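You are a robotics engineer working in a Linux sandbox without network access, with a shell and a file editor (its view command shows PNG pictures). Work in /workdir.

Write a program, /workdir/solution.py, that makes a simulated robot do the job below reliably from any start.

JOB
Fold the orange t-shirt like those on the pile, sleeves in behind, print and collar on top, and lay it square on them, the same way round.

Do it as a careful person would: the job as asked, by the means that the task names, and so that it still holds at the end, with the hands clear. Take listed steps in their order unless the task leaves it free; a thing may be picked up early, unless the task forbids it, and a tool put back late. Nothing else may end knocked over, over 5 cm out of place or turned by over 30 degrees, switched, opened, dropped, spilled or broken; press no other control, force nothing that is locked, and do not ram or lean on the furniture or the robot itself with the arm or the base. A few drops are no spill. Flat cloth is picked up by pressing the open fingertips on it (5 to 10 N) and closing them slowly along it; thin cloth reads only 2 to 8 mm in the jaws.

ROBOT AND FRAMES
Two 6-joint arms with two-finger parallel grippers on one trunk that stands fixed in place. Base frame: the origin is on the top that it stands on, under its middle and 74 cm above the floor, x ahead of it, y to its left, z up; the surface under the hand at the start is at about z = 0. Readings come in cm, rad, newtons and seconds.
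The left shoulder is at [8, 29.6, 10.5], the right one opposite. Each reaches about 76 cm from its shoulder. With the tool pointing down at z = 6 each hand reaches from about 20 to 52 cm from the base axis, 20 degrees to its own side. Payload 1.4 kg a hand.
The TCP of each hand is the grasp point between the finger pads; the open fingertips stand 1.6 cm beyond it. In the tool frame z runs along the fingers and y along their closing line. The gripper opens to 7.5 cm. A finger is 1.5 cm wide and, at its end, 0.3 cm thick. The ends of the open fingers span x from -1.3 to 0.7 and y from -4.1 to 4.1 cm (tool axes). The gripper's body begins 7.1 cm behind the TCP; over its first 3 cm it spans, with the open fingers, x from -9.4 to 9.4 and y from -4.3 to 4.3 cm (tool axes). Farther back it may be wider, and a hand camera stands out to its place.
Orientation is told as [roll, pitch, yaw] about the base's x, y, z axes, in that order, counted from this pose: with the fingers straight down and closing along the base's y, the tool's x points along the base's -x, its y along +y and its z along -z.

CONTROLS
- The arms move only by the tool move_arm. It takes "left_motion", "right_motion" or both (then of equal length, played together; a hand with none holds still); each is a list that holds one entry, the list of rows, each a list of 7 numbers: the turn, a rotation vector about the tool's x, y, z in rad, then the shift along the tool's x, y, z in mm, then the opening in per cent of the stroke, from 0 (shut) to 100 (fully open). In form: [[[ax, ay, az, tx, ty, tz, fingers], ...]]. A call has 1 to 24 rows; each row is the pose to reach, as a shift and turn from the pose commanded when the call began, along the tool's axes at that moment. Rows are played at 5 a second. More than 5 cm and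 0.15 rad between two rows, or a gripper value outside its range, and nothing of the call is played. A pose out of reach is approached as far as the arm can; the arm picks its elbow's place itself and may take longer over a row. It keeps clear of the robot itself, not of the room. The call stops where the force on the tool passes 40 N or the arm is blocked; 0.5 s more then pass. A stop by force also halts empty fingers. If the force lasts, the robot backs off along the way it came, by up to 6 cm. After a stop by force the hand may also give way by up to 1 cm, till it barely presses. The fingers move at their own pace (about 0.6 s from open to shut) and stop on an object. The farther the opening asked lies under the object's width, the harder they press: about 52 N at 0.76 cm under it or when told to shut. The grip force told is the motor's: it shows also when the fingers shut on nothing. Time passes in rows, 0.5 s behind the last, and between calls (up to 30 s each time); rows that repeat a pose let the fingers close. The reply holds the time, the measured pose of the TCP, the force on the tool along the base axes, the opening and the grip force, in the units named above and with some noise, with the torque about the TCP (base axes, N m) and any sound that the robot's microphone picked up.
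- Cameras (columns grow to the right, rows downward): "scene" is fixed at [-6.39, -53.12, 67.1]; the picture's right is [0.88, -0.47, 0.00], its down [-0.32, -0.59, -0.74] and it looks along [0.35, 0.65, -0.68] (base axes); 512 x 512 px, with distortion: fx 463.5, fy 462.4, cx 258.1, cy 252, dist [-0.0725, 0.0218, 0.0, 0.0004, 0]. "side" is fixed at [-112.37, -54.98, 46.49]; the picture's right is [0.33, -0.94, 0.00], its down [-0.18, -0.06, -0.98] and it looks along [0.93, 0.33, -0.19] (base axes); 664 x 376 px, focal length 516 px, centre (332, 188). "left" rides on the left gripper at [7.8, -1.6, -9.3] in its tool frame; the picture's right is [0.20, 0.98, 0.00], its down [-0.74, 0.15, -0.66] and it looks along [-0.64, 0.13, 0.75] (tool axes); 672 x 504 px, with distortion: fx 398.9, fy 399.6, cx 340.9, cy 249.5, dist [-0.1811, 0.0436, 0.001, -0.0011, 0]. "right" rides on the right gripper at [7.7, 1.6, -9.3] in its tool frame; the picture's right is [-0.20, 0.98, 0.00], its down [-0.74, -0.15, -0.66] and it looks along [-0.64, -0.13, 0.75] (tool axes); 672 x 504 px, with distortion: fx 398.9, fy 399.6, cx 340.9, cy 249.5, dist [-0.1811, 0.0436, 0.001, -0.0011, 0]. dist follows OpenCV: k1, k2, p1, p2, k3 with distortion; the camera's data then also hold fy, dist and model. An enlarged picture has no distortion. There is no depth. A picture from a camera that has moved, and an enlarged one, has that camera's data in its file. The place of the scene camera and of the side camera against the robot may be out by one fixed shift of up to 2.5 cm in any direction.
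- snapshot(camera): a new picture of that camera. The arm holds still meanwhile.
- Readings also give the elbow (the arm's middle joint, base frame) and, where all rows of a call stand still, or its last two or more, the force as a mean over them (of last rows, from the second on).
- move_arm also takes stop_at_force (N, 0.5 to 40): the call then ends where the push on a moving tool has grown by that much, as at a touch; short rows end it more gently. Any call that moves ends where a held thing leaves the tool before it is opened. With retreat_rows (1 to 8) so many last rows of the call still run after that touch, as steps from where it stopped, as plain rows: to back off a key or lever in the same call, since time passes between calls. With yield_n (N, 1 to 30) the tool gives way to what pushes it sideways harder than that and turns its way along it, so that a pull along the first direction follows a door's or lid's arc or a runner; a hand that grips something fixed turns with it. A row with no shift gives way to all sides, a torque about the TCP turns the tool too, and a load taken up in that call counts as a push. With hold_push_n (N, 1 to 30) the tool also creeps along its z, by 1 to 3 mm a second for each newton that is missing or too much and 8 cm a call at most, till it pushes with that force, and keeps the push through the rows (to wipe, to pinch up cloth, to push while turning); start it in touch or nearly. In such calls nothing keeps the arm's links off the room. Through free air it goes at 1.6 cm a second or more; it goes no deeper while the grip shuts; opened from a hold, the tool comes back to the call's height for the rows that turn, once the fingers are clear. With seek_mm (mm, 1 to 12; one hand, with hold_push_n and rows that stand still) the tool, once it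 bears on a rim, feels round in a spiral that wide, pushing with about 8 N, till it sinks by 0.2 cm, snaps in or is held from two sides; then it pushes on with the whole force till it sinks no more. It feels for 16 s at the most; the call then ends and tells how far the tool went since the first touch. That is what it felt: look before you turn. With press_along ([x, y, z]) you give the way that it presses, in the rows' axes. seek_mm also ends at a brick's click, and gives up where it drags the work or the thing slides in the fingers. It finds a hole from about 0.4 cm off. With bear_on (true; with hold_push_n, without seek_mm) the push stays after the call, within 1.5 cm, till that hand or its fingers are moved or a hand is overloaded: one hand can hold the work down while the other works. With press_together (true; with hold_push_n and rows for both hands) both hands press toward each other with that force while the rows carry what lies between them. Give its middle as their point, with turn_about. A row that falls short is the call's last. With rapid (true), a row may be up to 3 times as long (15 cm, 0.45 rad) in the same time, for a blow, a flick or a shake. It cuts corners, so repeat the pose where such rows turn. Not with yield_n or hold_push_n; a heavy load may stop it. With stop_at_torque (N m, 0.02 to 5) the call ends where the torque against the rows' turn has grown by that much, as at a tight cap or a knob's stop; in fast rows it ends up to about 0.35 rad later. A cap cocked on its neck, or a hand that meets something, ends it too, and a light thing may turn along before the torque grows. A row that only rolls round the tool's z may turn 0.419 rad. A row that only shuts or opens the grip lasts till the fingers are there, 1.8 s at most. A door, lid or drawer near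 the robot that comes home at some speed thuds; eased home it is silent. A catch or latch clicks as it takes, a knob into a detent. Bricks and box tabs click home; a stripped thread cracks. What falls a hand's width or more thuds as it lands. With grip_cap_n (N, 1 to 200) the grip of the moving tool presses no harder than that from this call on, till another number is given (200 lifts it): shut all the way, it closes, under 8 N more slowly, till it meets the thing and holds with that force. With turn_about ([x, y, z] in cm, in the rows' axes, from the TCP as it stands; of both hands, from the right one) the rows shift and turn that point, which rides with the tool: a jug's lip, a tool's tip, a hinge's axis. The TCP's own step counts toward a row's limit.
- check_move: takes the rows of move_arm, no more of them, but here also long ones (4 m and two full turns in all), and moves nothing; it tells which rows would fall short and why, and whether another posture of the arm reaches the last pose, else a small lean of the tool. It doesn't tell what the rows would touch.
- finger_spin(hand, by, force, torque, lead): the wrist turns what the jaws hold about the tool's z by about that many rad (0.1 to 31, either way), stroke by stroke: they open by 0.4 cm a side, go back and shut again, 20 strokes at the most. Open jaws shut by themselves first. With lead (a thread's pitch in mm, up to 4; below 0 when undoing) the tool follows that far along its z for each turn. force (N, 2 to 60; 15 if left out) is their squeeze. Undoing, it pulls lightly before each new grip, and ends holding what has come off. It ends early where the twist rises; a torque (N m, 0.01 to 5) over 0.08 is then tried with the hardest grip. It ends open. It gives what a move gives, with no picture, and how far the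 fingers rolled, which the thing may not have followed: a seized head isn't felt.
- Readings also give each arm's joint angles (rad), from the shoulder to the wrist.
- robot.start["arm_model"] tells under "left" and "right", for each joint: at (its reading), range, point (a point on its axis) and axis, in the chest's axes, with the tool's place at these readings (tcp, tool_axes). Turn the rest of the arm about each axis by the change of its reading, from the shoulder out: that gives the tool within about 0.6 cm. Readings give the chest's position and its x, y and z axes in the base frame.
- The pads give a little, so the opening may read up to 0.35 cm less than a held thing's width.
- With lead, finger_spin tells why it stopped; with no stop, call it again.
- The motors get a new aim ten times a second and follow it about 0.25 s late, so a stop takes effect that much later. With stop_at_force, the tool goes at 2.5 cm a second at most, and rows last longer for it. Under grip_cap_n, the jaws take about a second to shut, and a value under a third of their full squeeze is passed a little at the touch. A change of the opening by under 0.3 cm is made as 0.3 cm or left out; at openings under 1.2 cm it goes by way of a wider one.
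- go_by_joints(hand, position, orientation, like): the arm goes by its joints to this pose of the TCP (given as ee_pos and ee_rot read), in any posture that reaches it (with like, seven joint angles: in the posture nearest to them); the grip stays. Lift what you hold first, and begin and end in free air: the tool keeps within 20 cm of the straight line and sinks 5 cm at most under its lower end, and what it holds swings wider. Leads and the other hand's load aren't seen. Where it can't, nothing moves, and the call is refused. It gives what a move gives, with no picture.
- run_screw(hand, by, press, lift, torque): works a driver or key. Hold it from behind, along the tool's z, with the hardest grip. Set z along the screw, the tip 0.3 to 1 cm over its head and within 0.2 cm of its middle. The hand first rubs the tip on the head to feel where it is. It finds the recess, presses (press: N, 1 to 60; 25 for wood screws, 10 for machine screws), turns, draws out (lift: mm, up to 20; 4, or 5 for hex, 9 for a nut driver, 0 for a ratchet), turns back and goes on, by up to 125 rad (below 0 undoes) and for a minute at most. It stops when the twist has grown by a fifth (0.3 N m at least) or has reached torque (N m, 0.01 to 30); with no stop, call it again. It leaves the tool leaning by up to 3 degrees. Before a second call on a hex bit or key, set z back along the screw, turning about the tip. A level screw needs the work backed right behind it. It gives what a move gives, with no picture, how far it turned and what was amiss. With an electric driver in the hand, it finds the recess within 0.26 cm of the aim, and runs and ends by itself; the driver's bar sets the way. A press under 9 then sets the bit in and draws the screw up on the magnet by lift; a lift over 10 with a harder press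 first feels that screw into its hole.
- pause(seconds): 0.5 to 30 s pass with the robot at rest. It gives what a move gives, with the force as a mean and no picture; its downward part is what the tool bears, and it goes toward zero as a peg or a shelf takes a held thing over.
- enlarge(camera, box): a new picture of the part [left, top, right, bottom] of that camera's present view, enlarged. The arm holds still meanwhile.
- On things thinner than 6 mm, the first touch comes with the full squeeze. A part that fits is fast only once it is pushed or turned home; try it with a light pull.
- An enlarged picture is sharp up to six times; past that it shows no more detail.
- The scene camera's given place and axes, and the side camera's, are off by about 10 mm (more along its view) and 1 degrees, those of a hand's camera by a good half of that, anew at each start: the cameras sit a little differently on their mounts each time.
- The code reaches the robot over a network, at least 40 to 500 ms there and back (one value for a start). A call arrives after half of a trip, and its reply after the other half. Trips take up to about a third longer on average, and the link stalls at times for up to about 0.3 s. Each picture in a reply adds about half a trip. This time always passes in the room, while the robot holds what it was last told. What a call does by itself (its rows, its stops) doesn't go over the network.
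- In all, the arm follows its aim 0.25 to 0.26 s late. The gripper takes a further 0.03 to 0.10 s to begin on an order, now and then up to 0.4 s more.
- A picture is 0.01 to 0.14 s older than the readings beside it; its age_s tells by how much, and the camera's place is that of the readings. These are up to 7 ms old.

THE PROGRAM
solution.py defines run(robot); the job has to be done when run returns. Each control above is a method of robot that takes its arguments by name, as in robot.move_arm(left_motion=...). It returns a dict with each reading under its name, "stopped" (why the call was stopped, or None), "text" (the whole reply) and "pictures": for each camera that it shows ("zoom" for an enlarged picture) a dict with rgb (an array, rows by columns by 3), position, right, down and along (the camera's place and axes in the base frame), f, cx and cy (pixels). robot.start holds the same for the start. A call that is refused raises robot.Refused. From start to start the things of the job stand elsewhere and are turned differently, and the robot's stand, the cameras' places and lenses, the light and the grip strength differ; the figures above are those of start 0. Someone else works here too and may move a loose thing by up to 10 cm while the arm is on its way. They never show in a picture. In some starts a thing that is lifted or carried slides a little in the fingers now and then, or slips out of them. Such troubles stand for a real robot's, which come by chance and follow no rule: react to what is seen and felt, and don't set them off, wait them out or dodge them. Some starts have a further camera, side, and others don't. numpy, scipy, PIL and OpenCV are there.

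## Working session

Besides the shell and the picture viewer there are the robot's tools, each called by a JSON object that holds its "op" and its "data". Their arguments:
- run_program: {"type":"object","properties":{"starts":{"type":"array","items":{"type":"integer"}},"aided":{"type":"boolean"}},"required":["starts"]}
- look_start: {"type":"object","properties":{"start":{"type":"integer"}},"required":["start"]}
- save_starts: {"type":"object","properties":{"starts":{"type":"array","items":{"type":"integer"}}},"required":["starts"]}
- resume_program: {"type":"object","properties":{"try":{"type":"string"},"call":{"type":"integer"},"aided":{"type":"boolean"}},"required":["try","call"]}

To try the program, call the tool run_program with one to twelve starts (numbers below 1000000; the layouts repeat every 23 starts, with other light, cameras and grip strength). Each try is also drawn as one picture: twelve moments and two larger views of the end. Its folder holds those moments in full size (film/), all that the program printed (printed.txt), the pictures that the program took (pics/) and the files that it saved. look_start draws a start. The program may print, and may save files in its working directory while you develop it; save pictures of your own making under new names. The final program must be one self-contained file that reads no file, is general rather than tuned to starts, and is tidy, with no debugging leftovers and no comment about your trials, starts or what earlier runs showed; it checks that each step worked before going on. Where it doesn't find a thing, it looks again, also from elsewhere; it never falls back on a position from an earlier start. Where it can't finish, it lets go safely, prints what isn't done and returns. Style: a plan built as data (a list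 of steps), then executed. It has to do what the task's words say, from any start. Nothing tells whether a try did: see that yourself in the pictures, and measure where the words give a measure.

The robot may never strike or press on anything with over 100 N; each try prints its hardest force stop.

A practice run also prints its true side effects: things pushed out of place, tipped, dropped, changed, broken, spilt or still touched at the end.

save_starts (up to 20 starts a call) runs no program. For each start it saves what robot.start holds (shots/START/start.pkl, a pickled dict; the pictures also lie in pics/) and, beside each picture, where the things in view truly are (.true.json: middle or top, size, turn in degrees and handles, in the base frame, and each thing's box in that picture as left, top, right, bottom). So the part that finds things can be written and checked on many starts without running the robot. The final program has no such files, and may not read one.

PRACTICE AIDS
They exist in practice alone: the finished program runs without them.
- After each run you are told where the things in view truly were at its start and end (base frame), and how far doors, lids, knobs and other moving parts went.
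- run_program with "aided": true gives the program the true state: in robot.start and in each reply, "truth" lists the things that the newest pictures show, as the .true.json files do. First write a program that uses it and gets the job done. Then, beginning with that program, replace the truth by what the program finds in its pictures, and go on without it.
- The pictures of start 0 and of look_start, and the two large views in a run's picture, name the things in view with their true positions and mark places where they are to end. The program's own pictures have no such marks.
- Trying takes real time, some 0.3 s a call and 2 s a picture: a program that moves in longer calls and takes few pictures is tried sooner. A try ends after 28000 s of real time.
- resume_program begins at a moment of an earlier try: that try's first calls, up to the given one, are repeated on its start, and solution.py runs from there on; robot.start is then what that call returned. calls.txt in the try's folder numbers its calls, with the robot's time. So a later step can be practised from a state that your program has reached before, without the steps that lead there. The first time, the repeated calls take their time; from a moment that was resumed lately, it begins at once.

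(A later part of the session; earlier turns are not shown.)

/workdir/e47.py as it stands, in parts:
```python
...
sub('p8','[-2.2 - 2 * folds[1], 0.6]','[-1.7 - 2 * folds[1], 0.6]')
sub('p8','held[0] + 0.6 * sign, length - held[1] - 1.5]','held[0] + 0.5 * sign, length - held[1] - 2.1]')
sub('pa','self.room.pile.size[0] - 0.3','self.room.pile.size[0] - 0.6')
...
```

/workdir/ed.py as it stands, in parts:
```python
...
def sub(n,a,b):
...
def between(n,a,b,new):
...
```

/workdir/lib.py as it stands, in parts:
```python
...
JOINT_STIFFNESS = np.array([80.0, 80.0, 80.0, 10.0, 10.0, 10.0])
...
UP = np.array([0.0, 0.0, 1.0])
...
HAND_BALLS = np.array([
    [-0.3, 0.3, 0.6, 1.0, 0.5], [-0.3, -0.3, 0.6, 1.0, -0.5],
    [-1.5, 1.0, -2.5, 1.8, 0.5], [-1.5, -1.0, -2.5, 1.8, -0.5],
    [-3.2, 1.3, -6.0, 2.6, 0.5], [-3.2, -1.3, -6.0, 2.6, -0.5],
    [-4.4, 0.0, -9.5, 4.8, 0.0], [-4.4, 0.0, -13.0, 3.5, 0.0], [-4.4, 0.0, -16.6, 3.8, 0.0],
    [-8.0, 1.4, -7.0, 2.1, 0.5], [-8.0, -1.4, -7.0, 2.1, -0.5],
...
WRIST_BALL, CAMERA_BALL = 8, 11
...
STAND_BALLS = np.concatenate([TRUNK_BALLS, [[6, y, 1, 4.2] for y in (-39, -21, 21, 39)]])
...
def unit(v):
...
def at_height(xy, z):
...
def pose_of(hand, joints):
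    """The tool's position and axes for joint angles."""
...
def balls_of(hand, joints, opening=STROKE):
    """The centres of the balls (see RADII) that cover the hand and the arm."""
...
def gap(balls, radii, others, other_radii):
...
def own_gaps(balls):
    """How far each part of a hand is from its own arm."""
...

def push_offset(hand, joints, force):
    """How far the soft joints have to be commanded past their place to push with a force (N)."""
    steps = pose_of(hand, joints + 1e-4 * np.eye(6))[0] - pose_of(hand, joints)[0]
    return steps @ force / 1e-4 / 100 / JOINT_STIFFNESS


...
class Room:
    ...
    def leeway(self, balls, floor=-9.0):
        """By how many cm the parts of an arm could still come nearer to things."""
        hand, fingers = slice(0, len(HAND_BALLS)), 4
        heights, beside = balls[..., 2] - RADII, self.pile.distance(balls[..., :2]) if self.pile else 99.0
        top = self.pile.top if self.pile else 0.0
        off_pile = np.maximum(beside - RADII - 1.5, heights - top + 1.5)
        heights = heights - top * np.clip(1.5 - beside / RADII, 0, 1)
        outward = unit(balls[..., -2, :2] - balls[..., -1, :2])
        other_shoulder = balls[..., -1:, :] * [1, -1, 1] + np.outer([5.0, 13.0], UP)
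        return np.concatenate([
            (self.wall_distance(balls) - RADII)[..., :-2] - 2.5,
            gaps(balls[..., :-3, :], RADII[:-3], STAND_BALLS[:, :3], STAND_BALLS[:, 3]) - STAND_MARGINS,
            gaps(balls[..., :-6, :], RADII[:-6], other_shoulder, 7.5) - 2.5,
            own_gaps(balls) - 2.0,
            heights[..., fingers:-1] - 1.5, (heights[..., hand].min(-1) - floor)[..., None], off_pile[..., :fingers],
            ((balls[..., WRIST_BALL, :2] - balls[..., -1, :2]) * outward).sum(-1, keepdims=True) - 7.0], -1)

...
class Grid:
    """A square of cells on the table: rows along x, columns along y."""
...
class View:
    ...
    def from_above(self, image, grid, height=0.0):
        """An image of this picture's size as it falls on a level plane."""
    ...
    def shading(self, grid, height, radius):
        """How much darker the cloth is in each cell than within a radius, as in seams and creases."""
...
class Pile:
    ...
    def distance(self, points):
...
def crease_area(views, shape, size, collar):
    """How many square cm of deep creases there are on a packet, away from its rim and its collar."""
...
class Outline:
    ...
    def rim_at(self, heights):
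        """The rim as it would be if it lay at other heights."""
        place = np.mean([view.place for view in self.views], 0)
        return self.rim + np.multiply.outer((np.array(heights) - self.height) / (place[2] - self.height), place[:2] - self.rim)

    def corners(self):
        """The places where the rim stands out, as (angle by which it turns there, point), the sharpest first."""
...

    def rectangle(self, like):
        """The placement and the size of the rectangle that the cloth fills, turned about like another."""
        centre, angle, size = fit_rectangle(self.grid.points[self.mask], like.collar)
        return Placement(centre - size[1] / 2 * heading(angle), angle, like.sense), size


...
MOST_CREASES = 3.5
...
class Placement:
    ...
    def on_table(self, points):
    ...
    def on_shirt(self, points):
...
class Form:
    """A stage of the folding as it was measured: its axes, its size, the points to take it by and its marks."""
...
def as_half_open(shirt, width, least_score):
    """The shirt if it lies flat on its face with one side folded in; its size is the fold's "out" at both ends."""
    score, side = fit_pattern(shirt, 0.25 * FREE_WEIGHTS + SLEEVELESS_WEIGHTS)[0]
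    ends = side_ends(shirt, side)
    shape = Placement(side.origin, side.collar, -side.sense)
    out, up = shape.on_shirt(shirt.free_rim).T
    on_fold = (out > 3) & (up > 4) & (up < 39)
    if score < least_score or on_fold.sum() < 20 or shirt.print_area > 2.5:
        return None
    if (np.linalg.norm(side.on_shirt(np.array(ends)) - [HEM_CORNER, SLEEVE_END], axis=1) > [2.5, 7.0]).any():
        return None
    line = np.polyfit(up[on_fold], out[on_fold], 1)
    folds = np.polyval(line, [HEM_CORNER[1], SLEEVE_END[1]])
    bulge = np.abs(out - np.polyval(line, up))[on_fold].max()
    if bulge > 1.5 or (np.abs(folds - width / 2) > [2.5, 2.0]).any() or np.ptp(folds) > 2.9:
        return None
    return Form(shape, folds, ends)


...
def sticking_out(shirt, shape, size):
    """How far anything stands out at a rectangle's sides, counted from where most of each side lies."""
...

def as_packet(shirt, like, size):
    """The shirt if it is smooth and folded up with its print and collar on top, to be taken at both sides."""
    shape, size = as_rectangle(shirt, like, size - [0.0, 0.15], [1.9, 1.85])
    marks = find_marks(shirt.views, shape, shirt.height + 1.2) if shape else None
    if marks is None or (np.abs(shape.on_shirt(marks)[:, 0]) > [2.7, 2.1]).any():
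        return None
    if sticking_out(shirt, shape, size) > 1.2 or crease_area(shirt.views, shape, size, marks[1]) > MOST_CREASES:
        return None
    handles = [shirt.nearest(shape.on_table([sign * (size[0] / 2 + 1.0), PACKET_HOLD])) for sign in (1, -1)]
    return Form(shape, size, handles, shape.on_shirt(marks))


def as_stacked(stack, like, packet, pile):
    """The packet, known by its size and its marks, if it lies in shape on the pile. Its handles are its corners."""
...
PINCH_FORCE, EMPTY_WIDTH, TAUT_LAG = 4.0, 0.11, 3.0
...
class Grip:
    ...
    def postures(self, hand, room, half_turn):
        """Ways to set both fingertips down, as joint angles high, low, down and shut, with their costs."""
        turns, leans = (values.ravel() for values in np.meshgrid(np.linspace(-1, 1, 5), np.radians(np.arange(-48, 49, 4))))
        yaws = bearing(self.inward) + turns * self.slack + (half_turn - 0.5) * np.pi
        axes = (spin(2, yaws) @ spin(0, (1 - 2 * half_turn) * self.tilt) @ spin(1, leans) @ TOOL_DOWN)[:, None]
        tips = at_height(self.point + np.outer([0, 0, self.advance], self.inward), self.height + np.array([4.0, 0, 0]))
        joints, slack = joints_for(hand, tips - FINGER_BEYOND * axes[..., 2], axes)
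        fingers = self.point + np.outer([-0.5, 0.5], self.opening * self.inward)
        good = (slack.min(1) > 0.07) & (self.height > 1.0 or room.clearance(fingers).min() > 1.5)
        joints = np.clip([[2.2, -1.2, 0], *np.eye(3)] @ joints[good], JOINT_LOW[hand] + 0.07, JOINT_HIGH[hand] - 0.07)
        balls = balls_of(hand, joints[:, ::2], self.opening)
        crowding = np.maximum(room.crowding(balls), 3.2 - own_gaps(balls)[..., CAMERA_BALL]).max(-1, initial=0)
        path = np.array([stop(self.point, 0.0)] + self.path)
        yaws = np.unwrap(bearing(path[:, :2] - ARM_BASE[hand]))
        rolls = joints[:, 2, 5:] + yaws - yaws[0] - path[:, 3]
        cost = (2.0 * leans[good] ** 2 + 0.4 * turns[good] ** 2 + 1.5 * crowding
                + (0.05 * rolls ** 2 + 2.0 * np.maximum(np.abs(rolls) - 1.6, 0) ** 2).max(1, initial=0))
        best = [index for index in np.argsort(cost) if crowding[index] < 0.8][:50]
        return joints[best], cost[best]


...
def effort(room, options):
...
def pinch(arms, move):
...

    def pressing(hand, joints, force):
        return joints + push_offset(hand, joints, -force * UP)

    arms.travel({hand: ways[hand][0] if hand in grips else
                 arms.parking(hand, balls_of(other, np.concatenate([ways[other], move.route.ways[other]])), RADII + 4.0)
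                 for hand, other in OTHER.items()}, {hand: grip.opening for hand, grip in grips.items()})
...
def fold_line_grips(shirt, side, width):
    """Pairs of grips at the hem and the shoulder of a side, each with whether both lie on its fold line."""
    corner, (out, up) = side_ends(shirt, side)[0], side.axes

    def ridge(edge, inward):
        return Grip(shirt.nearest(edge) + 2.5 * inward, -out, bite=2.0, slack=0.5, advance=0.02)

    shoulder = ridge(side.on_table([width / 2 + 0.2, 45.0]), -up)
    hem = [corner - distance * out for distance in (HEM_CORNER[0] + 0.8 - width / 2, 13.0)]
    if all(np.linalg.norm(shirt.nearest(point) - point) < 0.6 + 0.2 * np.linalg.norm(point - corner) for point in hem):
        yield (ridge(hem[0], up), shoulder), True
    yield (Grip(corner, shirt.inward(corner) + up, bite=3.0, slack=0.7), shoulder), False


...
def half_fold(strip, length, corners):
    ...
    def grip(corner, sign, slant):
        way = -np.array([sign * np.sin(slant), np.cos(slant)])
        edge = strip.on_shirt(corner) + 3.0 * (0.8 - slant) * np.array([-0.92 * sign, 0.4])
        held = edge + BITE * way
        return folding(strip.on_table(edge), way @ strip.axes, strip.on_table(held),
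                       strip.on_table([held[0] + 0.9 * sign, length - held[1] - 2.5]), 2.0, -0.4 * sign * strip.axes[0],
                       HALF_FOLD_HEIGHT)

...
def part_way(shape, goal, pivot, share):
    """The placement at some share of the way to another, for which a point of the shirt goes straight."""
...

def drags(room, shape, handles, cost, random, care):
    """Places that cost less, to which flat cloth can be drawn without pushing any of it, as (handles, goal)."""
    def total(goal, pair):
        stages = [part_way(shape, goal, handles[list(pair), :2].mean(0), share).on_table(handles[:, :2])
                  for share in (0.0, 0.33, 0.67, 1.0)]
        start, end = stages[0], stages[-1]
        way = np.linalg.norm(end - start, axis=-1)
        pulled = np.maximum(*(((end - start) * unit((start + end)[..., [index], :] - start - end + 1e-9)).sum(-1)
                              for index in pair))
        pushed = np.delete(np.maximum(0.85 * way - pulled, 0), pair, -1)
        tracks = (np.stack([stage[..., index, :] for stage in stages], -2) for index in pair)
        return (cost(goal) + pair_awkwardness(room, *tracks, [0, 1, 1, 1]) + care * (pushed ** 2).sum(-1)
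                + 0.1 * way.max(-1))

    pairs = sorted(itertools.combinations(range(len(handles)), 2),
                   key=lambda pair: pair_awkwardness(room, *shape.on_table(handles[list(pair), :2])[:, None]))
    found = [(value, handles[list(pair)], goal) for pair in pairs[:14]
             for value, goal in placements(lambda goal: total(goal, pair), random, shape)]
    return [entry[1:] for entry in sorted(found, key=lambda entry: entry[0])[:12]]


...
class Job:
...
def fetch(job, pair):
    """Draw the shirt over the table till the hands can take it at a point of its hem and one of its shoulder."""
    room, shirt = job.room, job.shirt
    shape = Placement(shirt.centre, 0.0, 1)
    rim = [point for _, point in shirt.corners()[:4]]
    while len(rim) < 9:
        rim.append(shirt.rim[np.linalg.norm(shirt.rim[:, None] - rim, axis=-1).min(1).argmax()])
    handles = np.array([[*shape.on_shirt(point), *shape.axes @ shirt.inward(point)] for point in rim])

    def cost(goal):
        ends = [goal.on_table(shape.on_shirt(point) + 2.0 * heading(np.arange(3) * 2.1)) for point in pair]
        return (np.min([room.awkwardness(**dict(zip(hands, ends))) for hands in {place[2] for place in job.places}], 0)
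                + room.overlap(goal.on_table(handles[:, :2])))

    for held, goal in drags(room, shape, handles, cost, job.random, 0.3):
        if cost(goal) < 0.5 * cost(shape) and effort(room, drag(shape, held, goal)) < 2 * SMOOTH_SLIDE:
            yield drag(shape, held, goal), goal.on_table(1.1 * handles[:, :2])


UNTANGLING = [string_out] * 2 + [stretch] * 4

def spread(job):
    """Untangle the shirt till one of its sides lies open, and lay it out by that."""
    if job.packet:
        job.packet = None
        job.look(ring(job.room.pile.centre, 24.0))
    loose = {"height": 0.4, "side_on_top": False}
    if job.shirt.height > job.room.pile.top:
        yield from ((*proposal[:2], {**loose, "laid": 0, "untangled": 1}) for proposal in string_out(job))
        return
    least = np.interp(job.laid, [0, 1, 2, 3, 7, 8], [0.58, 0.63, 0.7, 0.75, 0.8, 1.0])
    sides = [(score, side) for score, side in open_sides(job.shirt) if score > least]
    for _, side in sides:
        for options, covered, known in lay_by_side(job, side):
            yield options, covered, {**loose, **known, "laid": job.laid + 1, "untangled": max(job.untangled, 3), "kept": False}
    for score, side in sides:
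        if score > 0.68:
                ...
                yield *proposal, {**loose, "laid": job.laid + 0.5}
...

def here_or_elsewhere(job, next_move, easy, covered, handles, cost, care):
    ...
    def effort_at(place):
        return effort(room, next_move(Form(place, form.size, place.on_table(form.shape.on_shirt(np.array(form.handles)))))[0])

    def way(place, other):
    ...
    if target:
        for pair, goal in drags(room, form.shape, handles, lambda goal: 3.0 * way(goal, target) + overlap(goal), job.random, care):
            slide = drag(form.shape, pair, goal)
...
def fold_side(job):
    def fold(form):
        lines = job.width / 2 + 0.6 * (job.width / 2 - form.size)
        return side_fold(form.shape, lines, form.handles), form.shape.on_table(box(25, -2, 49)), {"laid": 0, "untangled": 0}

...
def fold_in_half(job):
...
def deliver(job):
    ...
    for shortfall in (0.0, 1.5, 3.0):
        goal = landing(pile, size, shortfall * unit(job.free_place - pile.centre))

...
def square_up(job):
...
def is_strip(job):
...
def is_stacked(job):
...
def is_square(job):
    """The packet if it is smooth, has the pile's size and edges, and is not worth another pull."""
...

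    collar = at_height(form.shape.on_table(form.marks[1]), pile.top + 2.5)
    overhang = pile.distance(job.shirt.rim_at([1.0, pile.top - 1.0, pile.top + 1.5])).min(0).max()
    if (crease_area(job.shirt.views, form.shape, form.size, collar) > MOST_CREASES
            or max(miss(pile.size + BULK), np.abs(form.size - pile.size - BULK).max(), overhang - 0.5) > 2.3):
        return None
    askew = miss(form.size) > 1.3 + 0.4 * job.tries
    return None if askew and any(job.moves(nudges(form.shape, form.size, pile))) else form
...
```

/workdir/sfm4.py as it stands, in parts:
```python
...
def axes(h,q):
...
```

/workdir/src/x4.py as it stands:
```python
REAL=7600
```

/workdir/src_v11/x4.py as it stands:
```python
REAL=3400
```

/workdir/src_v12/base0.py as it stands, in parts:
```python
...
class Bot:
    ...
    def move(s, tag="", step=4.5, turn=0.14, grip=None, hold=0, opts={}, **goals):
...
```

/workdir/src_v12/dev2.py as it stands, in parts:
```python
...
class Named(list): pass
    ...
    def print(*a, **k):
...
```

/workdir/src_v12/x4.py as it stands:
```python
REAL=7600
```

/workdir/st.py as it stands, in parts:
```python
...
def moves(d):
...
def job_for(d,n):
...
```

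```bash
cd /workdir && export OMP_NUM_THREADS=1; cat > e_tmp.py <<'EOF'
from ed import *
sub('p2',"heights - top + 1.5)","heights - top)")
sub('p1',"""    steps = pose_of(hand, joints + 1e-4 * np.eye(6))[0] - pose_of(hand, joints)[0]
    return steps @ force""","""    places = pose_of(hand, joints[..., None, :] + 1e-4 * np.eye(7, 6))[0]
    return (places[..., :6, :] - places[..., 6:, :]) @ force""")
sub('p7',"""        crowding = np.maximum(room.crowding(balls), 3.2 - own_gaps(balls)[..., CAMERA_BALL]).max(-1, initial=0)
""","""        pressed = balls_of(hand, pressing(hand, joints[:, 2:], PINCH_FORCE), self.opening)[..., :len(HAND_BALLS), :]
        crowding = np.maximum.reduce([room.crowding(balls), 3.2 - own_gaps(balls)[..., CAMERA_BALL],
                                      1.9 - gap(pressed, HAND_BALLS[:, 3], STAND_BALLS[:, :3], STAND_BALLS[:, 3])])
        crowding = crowding.max(-1, initial=0)
""")
sub('p7',"""
    def pressing(hand, joints, force):
        return joints + push_offset(hand, joints, -force * UP)

""","")
between('p1','def push_offset(',None,'') if False else None
sub('p1',"def push_offset(hand, joints, force):","def pressing(hand, joints, force):")
sub('p1','"""How far the soft joints have to be commanded past their place to push with a force (N)."""','"""The command with which the soft joints press the tool down with a force (N) at some joint angles."""')
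sub('p1',"return (places[..., :6, :] - places[..., 6:, :]) @ force / 1e-4 / 100 / JOINT_STIFFNESS","return joints - force * (places[..., :6, 2] - places[..., 6:, 2]) / 1e-4 / 100 / JOINT_STIFFNESS")
sub('pa',"""        return effort(room, next_move(Form(place, form.size, place.on_table(form.shape.on_shirt(np.array(form.handles)))))[0])
""","""        moved = Form(place, form.size, place.on_table(form.shape.on_shirt(np.array(form.handles))))
        return min((move.cost for move, _, _ in job.moves([next_move(moved)])), default=np.inf)
""")
sub('p9','''def drags(room, shape, handles, cost, random, care):
    """Places that cost less, to which flat cloth can be drawn without pushing any of it, as (handles, goal)."""
''','''def drags(room, shirt, shape, handles, cost, random, care):
    """Places that cost less, to which flat cloth can be drawn past the pile without pushing any of it, as (handles, goal)."""
    rim = shape.on_shirt(shirt.spaced_rim(16))

    def onto_pile(goal, pair):
        stages = (part_way(shape, goal, handles[list(pair), :2].mean(0), share) for share in np.linspace(0.12, 0.88, 6))
        return np.maximum(1.5 - np.min([room.pile.distance(stage.on_table(rim)).min(-1) for stage in stages], 0), 0)

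''')
sub('p9',"+ 0.1 * way.max(-1))","+ 3.0 * onto_pile(goal, pair) ** 2 + 0.1 * way.max(-1))")
sub('p9',"random, shape)]\n    return [entry","random, shape) if onto_pile(goal, pair) < 3.0]\n    return [entry")
sub('p5','''    def rectangle(self, like):''','''    def spaced_rim(self, count):
        """The sharpest corners, and points spread evenly over the rim between them."""
        points = [point for _, point in self.corners()[:4]]
        while len(points) < count:
            points.append(self.rim[np.linalg.norm(self.rim[:, None] - points, axis=-1).min(1).argmax()])
        return np.array(points)

    def rectangle(self, like):''')
sub('pa','''    rim = [point for _, point in shirt.corners()[:4]]
    while len(rim) < 9:
        rim.append(shirt.rim[np.linalg.norm(shirt.rim[:, None] - rim, axis=-1).min(1).argmax()])
''','')
sub('pa',"for point in rim])","for point in shirt.spaced_rim(9)])")
sub('pa',"drags(room, shape, handles,","drags(room, shirt, shape, handles,")
sub('pa',"drags(room, form.shape, handles,","drags(room, job.shirt, form.shape, handles,")
sub('p5',"""        return self.rim + np.multiply.outer((np.array(heights) - self.height) / (place[2] - self.height), place[:2] - self.rim)""",
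"""        shares = (np.array(heights) - self.height) / (place[2] - self.height)
        return self.free_rim + np.multiply.outer(shares, place[:2] - self.free_rim)""")
sub('p6',"sticking_out(shirt, shape, size) > 1.2","sticking_out(shirt, shape, size) > 1.5")
sub('p8',"held[0] + 0.9 * sign","held[0] + 0.6 * sign")
sub('pa',"1.3 + 0.4 * job.tries","1.7 + 0.3 * job.tries")
EOF
python e_tmp.py; ./build.sh src/dev2.py src/x4.py; grep -n "push_offset" src/p*.py src/dev2.py dry*.py; cat > w24.py <<'EOF'
from st import *
ims=[]
for d,n in [('507',k) for k in (61,62,63,64,66,67)]+[('515',k) for k in (41,42,43)]+[('506',15),('508',42),('510',12),('511',23),('512',11),('513',27),('514',63),('516',26),('516',27)]:
    job=job_for('045_start'+d,n); job.tries=9; f=is_stacked(job); p=job.room.pile; i=as_stacked.info
    print(d,n,'rim %.1f crease %.1f'%(i[0],i[3]),i[2],*((*(f.handles-p.centre)@p.axes.T,'marks',*f.marks) if f else ()),bool(is_square(job)))
    if f and (d,n) in (('507',62),('507',63),('515',42),('515',43)):
        grid = Grid(f.shape.on_table([0, f.size[1] / 2]), 16, 0.125); collar=at_height(f.shape.on_table(f.marks[1]), p.top + 2.5)
        inner = ((np.abs(f.shape.on_shirt(grid.points) - [0, f.size[1] / 2 + 0.5]) < f.size / 2 - [2.0, 3.0]).all(-1) & (np.linalg.norm(grid.points - collar[:2], axis=-1) > 6.5))
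        for v in job.shirt.views:
            im=v.from_above(v.rgb,grid,collar[2]).astype(np.uint8); im[inner&(v.shading(grid, collar[2], 1.25) > 0.3)]=(0,255,0); ims.append(cv2.resize(im[::-1,::-1,::-1],(330,330)))
cv2.imwrite('v/m.png',np.vstack([np.hstack(ims[i:i+6]) for i in range(0,len(ims)-5,6)]))
EOF
rm -f v/m.png; (python w24.py > /tmp/a.txt 2>&1 & timeout 400 python dry4.py 1 11 3 5 14 22 > /tmp/d4.txt 2>&1; wait); cat /tmp/a.txt /tmp/d4.txt | cut -c1-200
```

```text
507 61 rim 1.0 crease 1.7 [19.3 21.3] [ 8.2 -9.7] [-10.8  -6. ] [-6.7 14.8] [12.2 11.1] marks [-0.8  5.9] [ 0.2 19.5] False
507 62 rim 1.7 crease 4.5 [19.5 21.4] [  9.2 -10.1] [-10.3  -8.7] [-8.8 12.7] [10.7 11.3] marks [-0.5  5.5] [ 0.5 20.1] False
507 63 rim 2.0 crease 7.6 [19.  21.6] [  9.6 -10.2] [ -9.4 -11.1] [-10.4  10.5] [ 8.7 11.4] marks [-0.1  5.7] [ 0.6 19.7] False
507 64 rim 1.8 crease 6.8 [19.7 21.8] [  9.7 -11.4] [-10.  -11.3] [-9.9 10.5] [ 9.8 10.4] marks [-0.4  6. ] [ 0.5 20.1] False
507 66 rim 1.2 crease 4.8 [19.7 21.7] [  9.5 -11.5] [-10.2 -11.2] [-9.8 10.4] [ 9.9 10.1] marks [-0.7  5.8] [ 0.5 19.9] False
507 67 rim 1.7 crease 3.9 [19.5 21.6] [ 10.  -11.6] [ -9.5 -11.7] [-9.6  9.9] [ 9.8 10. ] marks [-0.4  6. ] [ 0.7 19.3] False
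515 41 rim 1.1 crease 1.6 [20.1 21.7] [ 9.7 -9.9] [-10.5  -9.5] [-10.1  12.2] [10.1 11.8] marks [-2.5  6.1] [-0.8 19.6] True
515 42 rim 1.1 crease 3.9 [20.  22.2] [ 10.7 -10.3] [ -9.3 -10.5] [-9.5 11.7] [10.5 11.9] marks [-2.9  5.8] [-1.2 18.7] False
515 43 rim 0.7 crease 2.2 [20.1 22.1] [ 10.5 -10.6] [ -9.6 -10.5] [-9.6 11.6] [10.5 11.6] marks [-2.7  5.8] [-1.1 18.9] True
506 15 rim 0.6 crease 0.0 [22.2 22.6] [ 12.3 -10.6] [ -9.9 -11.5] [-10.9  11.1] [11.3 12. ] marks [-1.8  7.8] [-0.5 21.5] True
508 42 rim 0.9 crease 0.0 [20.9 22.7] [ 11.7 -10.2] [ -9.  -12.7] [-11.7   9.9] [ 9.  12.3] marks [1.3 8.5] [ 1.  22.4] True
510 12 rim 0.9 crease 0.7 [21.5 21.9] [10.9 -9.8] [-10.6 -10.8] [-11.6  11.1] [ 9.9 12.1] marks [1.1 7.5] [ 0.1 21.3] True
511 23 rim 0.8 crease 0.0 [21.  21.4] [11.3 -9.9] [ -9.7 -10.4] [-10.2  11. ] [10.8 11.5] marks [-1.1  6.1] [-1.2 19.6] True
512 11 rim 0.8 crease 0.0 [21.6 21.8] [ 11.  -10.5] [-10.5 -10.8] [-10.8  11. ] [10.7 11.3] marks [0.6 6. ] [-0.1 19.4] True
513 27 rim 0.8 crease 0.9 [21.3 22.7] [  9.3 -11. ] [-12. -10.] [-10.9  12.7] [10.3 11.7] marks [0.9 8.6] [ 0.9 22.6] True
514 63 rim 1.0 crease 0.0 [20.9 23.2] [  9.8 -10.9] [-11.1 -11.5] [-11.7  11.6] [ 9.1 12.2] marks [-2.1  8.8] [-1.  22.6] True
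516 26 rim 0.8 crease 0.0 [22.  22.5] [ 11.2 -10.5] [-10.8 -10.4] [-10.7  12.2] [11.3 12.1] marks [1.1 8.1] [-0.4 21.6] True
516 27 rim 1.0 crease 0.0 [21.8 22.8] [ 11.3 -10.6] [-10.5 -10.8] [-10.7  12. ] [11.1 12.2] marks [0.9 8.2] [-0.5 21.8] True
L11 F0.5/20 slide0.6(9,8) slide0.2(3,-2) H2.9/31 slide1.8(13,60) D2.1/19 short 0.0 cpu16
L3 F0.4/15 slide1.6(13,-58) H1.6/8 slide0.3(8,-76) D2.3/2 short 0.0 cpu12
L5 F0.8/21 slide0.6(10,-85) slide0.6(14,-45) H3.5/25 slide1.4(6,11) D2.1/10 short 0.0 cpu11
L14 F0.3/3 slide0.6(27,-80) H2.7/17 slide1.2(6,-13) D2.2/6 short 0.0 cpu9
L22 F0.7/19 slide1.1(11,-99) slide1.3(8,-50) H2.4/14 slide1.4(2,14) D2.6/11 short 0.0 cpu10
```

View /workdir/v/m.png

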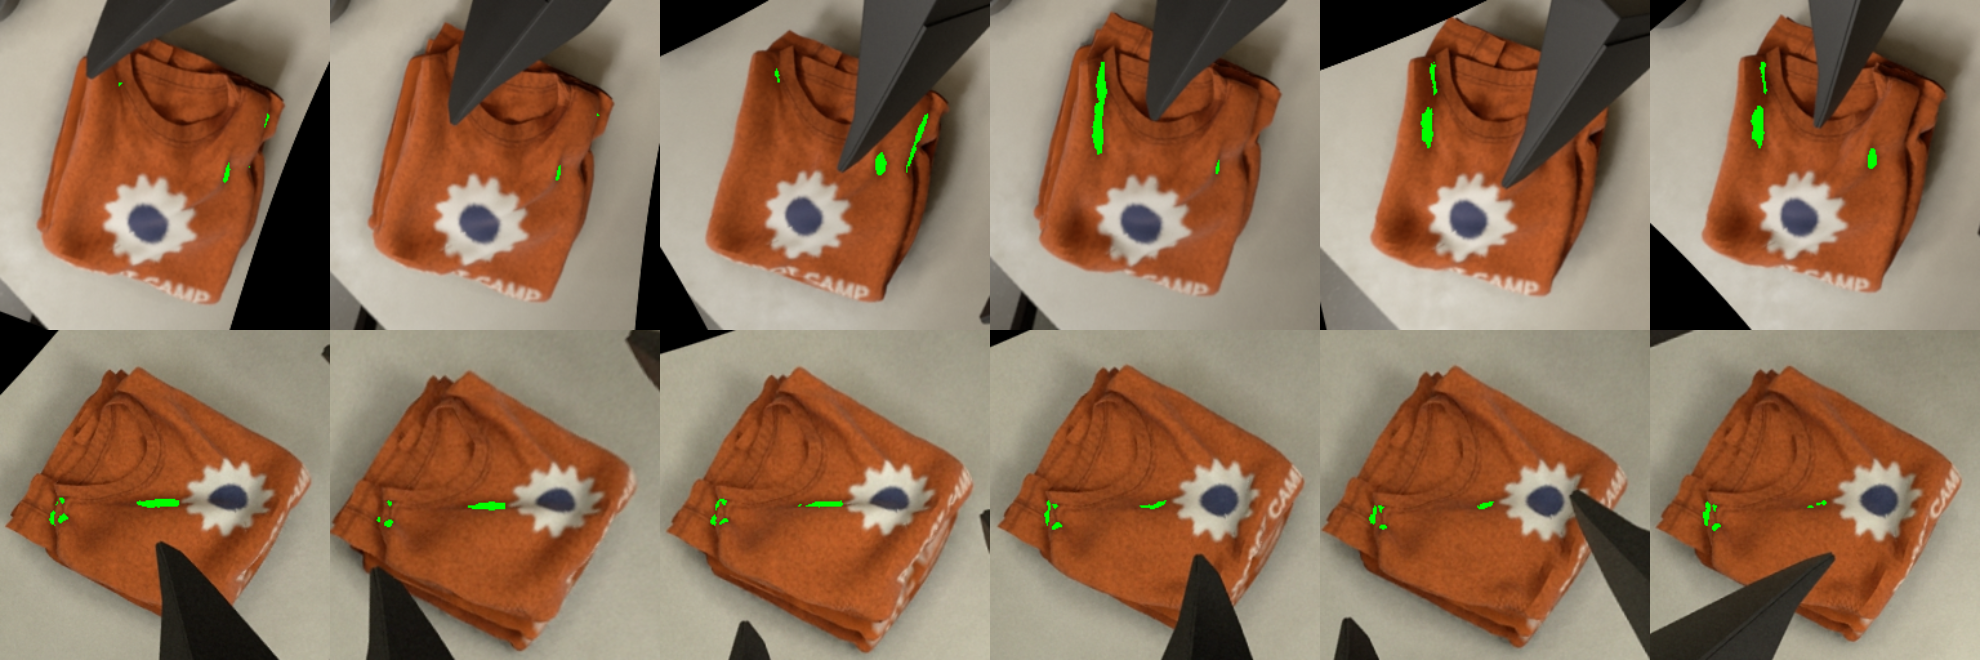

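```bash
cd /workdir && export OMP_NUM_THREADS=1; cat > w25.py <<'EOF'
import re,glob,collections,numpy as np
H=collections.defaultdict(list); T=collections.defaultdict(list); A=collections.defaultdict(list)
for d in sorted(glob.glob('runs/04[0-5]_start*')):
    S=[]
    try: lines=open(d+'/brief.txt').readlines()
    except: continue
    for l in lines:
        if l.startswith('LOOK'): S.append(dict(area=float(l.split('area')[1].split()[0]),pr=float(l.split('print')[1].split()[0]),sc=0,mv='-',ok=False,br=False,span=0))
        elif not S: continue
        elif l.startswith('   sides'): S[-1]['sc']=float(l.split()[1])
        elif l.startswith('  >'): S[-1]['mv']={'lay_out/string_out':'S','lay_out/stretch':'X','lay_out/lay_by_side':'T'}.get(l.split()[1],'o')
        elif 'ok is_half_open' in l: S[-1]['ok']=True
        elif '!! A move' in l: S[-1]['br']=True
        elif l.startswith('   span'): S[-1]['span']=float(l.split()[1])
    S=[s for s in S if not s['br']]; k=0; prev='S'; t=0
    def wins(i):
        while i<len(S):
            if S[i]['ok']: return 1
            if S[i]['mv'] in 'SX': return 0
            i+=1
        return None if S[-1]['sc']<0.85 else 1
    for i,s in enumerate(S[:-1]):
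        w=wins(i+1)
        if s['mv']=='S': k=0; prev='S'; t=0
        if s['mv']=='X':
            k+=1; t=0
            if w is not None: H[k].append(w); H['after'+S[i-1]['mv']].append(w); A[int(s['area']//150*150)].append(w)
        if s['mv']=='T':
            if w is not None: T[min(t,3),int(s['sc']*100//6*6)].append(w)
            t+=1
f=lambda D:' '.join('%s:%d/%d'%(k,sum(v),len(v)) for k,v in sorted(D.items(),key=lambda x:str(x[0]).zfill(5)))
print(f(H)); print(f(A)); print(f(T))
EOF
python w25.py; rm -f v/m.png; python sheet.py 045 250 8 507:40-53 514:40-57
```

```text
1:25/123 2:24/82 3:8/42 4:2/31 5:0/4 6:0/2 7:0/2 afterS:25/122 afterT:0/21 afterX:34/141 aftero:0/2
300:0/2 450:14/59 600:9/71 750:5/30 900:8/45 1050:6/40 1200:14/31 1350:3/8
(0, 54):2/5 (0, 60):6/27 (0, 66):6/16 (0, 72):8/18 (0, 78):11/15 (0, 84):23/27 (0, 90):3/4 (1, 66):2/6 (1, 72):3/7 (1, 78):8/11 (1, 84):16/24 (1, 90):24/26 (2, 66):0/1 (2, 72):0/1 (2, 78):4/6 (2, 84):14/21 (2, 90):19/22 (3, 72):0/1 (3, 78):4/6 (3, 84):13/27 (3, 90):7/17
```

View /workdir/v/m.png

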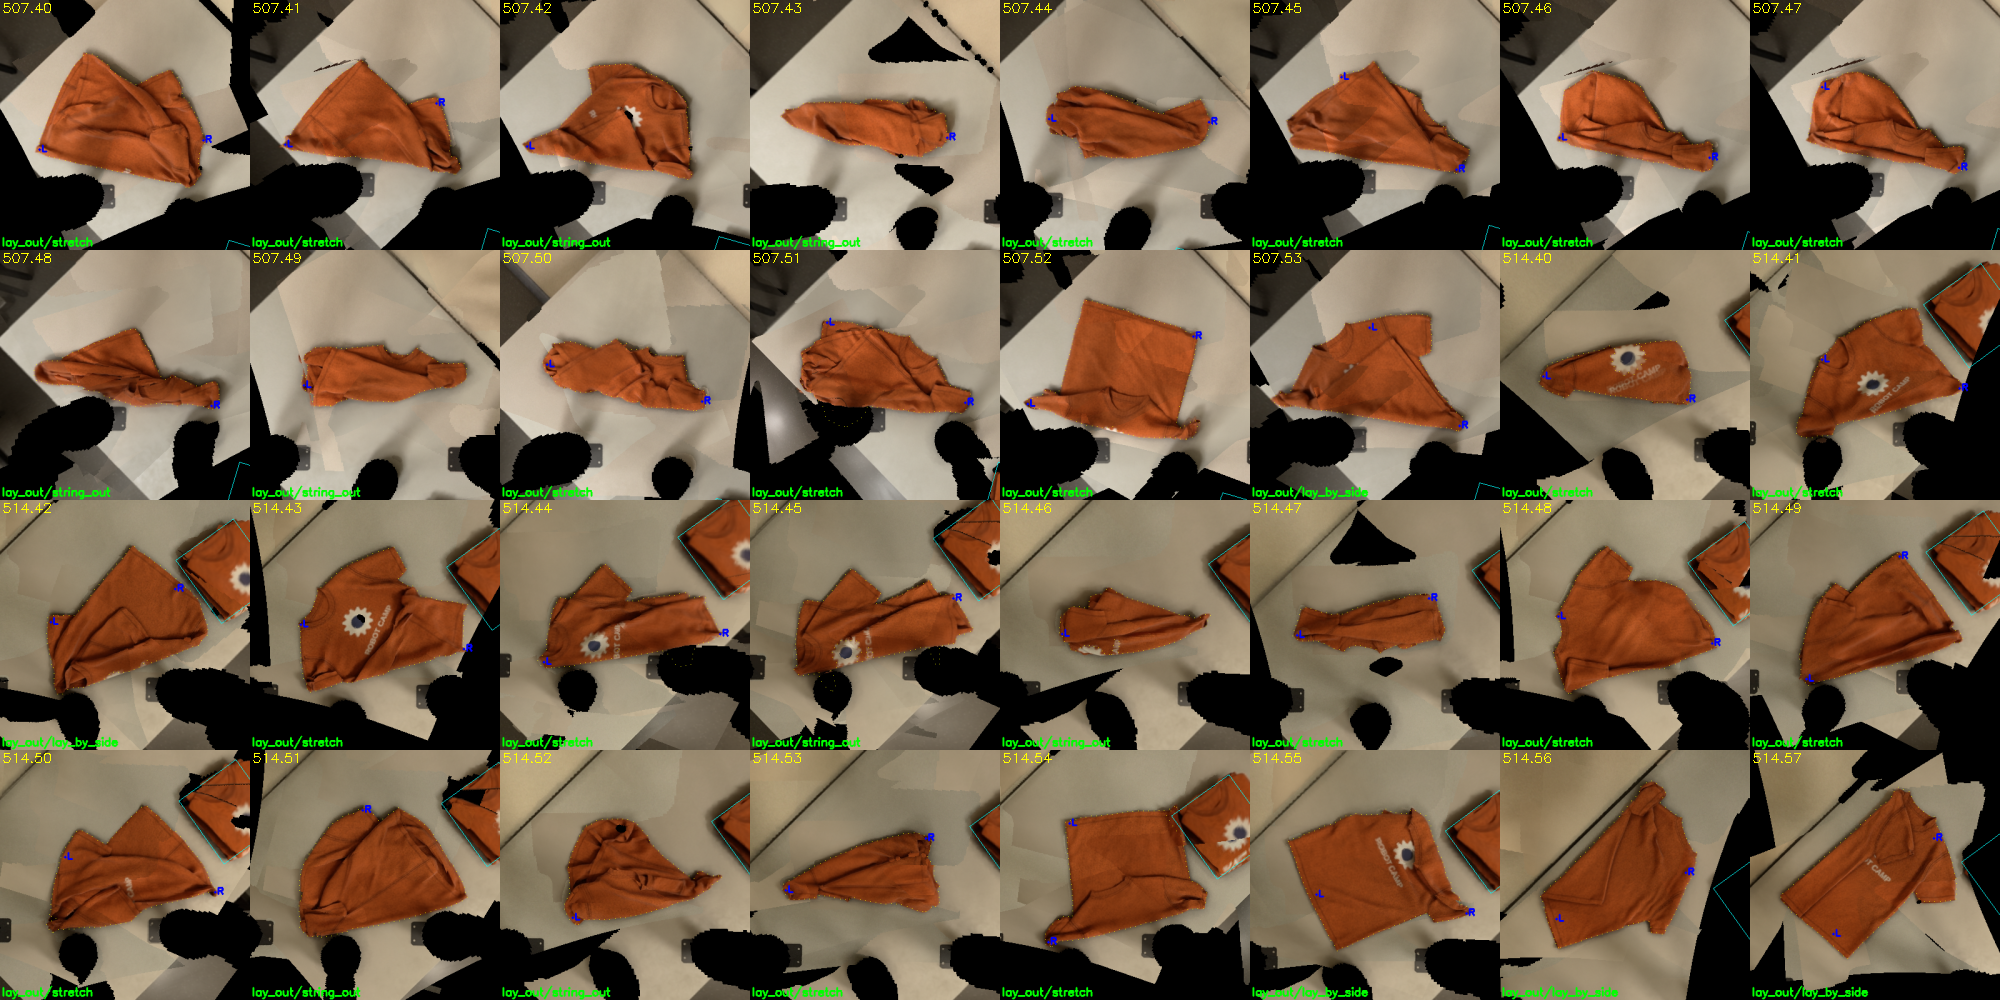

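```bash
cd /workdir && export OMP_NUM_THREADS=1; cat > e_tmp.py <<'EOF'
from ed import *
sub('pa',"[stretch] * 4","[stretch] * 3")
sub('pa','"untangled": max(job.untangled, 3), "kept": False}','"untangled": 0}')
sub('p8',"width / 2 + 0.2, 45.0","width / 2 + 0.9, 44.7")
sub('p8',"HEM_CORNER[0] + 0.8 - width / 2","HEM_CORNER[0] + 0.3 - width / 2")
sub('p6',"np.abs(folds - width / 2) > [2.5, 2.0]","np.abs(folds - width / 2 - 0.5) > [2.5, 2.0]")
sub('pa',"shortfall * unit(job.free_place - pile.centre))","shortfall * unit(job.free_place - pile.centre) - 0.6 * pile.axes[1])")
sub('p6','''def as_packet(shirt, like, size):''','''def is_smooth(views, shape, size, marks):
    """Whether a packet has no deep creases, and its print and collar lie in the middle, the collar at its end."""
    (emblem_out, _), (collar_out, collar_up) = shape.on_shirt(marks)
    return (abs(emblem_out) < 2.8 and abs(collar_out) < 2.1 and size[1] - collar_up < 2.8
            and crease_area(views, shape, size, marks[1]) < MOST_CREASES)


def as_packet(shirt, like, size):''')
sub('p6','''    if marks is None or (np.abs(shape.on_shirt(marks)[:, 0]) > [2.7, 2.1]).any():
        return None
    if sticking_out(shirt, shape, size) > 1.5 or crease_area(shirt.views, shape, size, marks[1]) > MOST_CREASES:
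''','''    if marks is None or sticking_out(shirt, shape, size) > 1.5 or not is_smooth(shirt.views, shape, size, marks):
''')
sub('pa','''    collar = at_height(form.shape.on_table(form.marks[1]), pile.top + 2.5)
''','''    marks = at_height(form.shape.on_table(form.marks), pile.top + 2.5)
''')
sub('pa',"(crease_area(job.shirt.views, form.shape, form.size, collar) > MOST_CREASES","(not is_smooth(job.shirt.views, form.shape, form.size, marks)")
EOF
python e_tmp.py; ./build.sh src/dev2.py src/x4.py; cat > w26.py <<'EOF'
from st import *
import time
def first(job,gen):
    t=time.time(); job.tries=0
    for options,cov,known in gen:
        m=next(job.moves([(options,cov,known)]),None)
        if m:
            s=known.get('shape'); return 'cost %.1f %s %s t%.0f'%(m[0].cost,[k for k in known],(s.origin,round(np.degrees(s.collar))) if s else '',time.time()-t)
    return 'NONE t%.0f'%(time.time()-t)
job=job_for('045_start517',9); job.form=is_strip(job); print('517.9',first(job,fold_in_half(job)),flush=True)
job=job_for('045_start509',19); job.form=is_strip(job); print('509.19',len(job.balked),first(job,fold_in_half(job)),flush=True)
job=job_for('045_start509',17); job.form=is_strip(job); print('509.17',len(job.balked),first(job,fold_in_half(job)),flush=True)
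job=job_for('045_start509',49); job.form=is_strip(job); print('509.49',len(job.balked),first(job,fold_in_half(job)),flush=True)
job=job_for('045_start514',12); print('514.12',first(job,spread(job)),flush=True)
for d,n in (('517',6),('517',7),('517',27),('517',44),('517',46),('517',47)):
    job=job_for('045_start'+d,n); print(d,n,first(job,spread(job)),flush=True)
for d,n in (('507',61),('515',40),('512',9),('506',13)):
    job=job_for('045_start'+d,n); job.form=is_stacked(job); print(d,n,first(job,square_up(job)),flush=True)
job=job_for('045_start507',68); job.packet=None; print('507.68',first(job,spread(job)),flush=True)
EOF
rm -f v/m.png; python sheet.py 045 400 5 514:11-12 509:3-7;  (python w26.py > /tmp/a.txt 2>&1 & timeout 500 python dry4.py 2 11 11 1 12 21 9 6 17 18 20 > /tmp/d4.txt 2>&1; wait); cat /tmp/a.txt /tmp/d4.txt | cut -c1-200
```

```text
517.9 cost 0.5 ['shape'] (array([  9.8, -16.8]), 40) t4
509.19 4 cost 0.9 ['shape'] (array([57.4, -3.1]), -178) t5
509.17 0 cost 1.0 ['shape'] (array([54.8, -3.6]), -182) t2
509.49 0 cost 1.1 ['shape'] (array([54.9,  3.6]), 204) t8
514.12 cost 0.3 ['height', 'side_on_top', 'laid', 'untangled']  t5
517 6 cost 3.0 ['height', 'side_on_top', 'places', 'laid', 'untangled']  t5
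517 7 cost 1.8 ['height', 'side_on_top', 'places', 'laid', 'untangled']  t1
517 27 cost 12.6 ['height', 'side_on_top', 'places', 'laid', 'untangled']  t1
517 44 cost 10.3 ['height', 'side_on_top', 'places', 'laid', 'untangled']  t1
517 46 cost 0.8 ['height', 'side_on_top', 'places', 'laid', 'untangled']  t1
517 47 cost 0.6 ['height', 'side_on_top', 'places', 'laid', 'untangled']  t1
507 61 cost 0.1 ['shape'] (array([-29.9, -16.5]), -18) t0
515 40 cost 0.3 ['shape'] (array([ 44. , -53.8]), 58) t0
512 9 cost 0.2 ['shape'] (array([ 49.4, -46.2]), 70) t0
506 13 cost 0.0 ['shape'] (array([ 30.2, -49.3]), 34) t0
507.68 cost 0.7 ['height', 'side_on_top', 'laid', 'untangled']  t0
L11 F0.7/8 STUCK cpu11
L11 F0.4/15 slide0.3(8,2) H2.8/25 slide1.0(10,100) D1.6/8 short 0.6 cpu10
L1 F0.2/2 slide0.1(12,-42) H2.1/12 slide1.8(12,-46) D2.7/16 short 3.6 cpu16
L12 F0.2/2 slide1.8(18,-61) H1.6/3 slide0.3(5,-34) D2.6/3 short 3.9 cpu17
L21 F0.2/2 slide0.1(10,-39) H2.4/20 slide2.1(12,-38) slide0.3(1,-5) slide1.2(0,1) D2.4/11 short 2.7 cpu20
L9 F0.2/4 slide0.6(27,-79) H1.7/10 D3.0/15 short 10.7 cpu10
L6 F0.3/4 slide0.6(29,-87) H1.7/7 slide1.3(6,-5) D2.8/13 short 5.8 cpu13
L17 F0.3/2 slide0.6(26,-76) H1.7/12 slide1.3(6,-12) D2.6/7 short 3.9 cpu12
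L18 F0.2/2 slide2.0(12,-79) slide0.8(21,-48) H2.7/22 slide1.2(4,11) D3.0/24 short 4.5 cpu14
L20 F0.2/3 slide0.6(26,-72) H1.9/13 D3.1/4 short 1.9 cpu6
```

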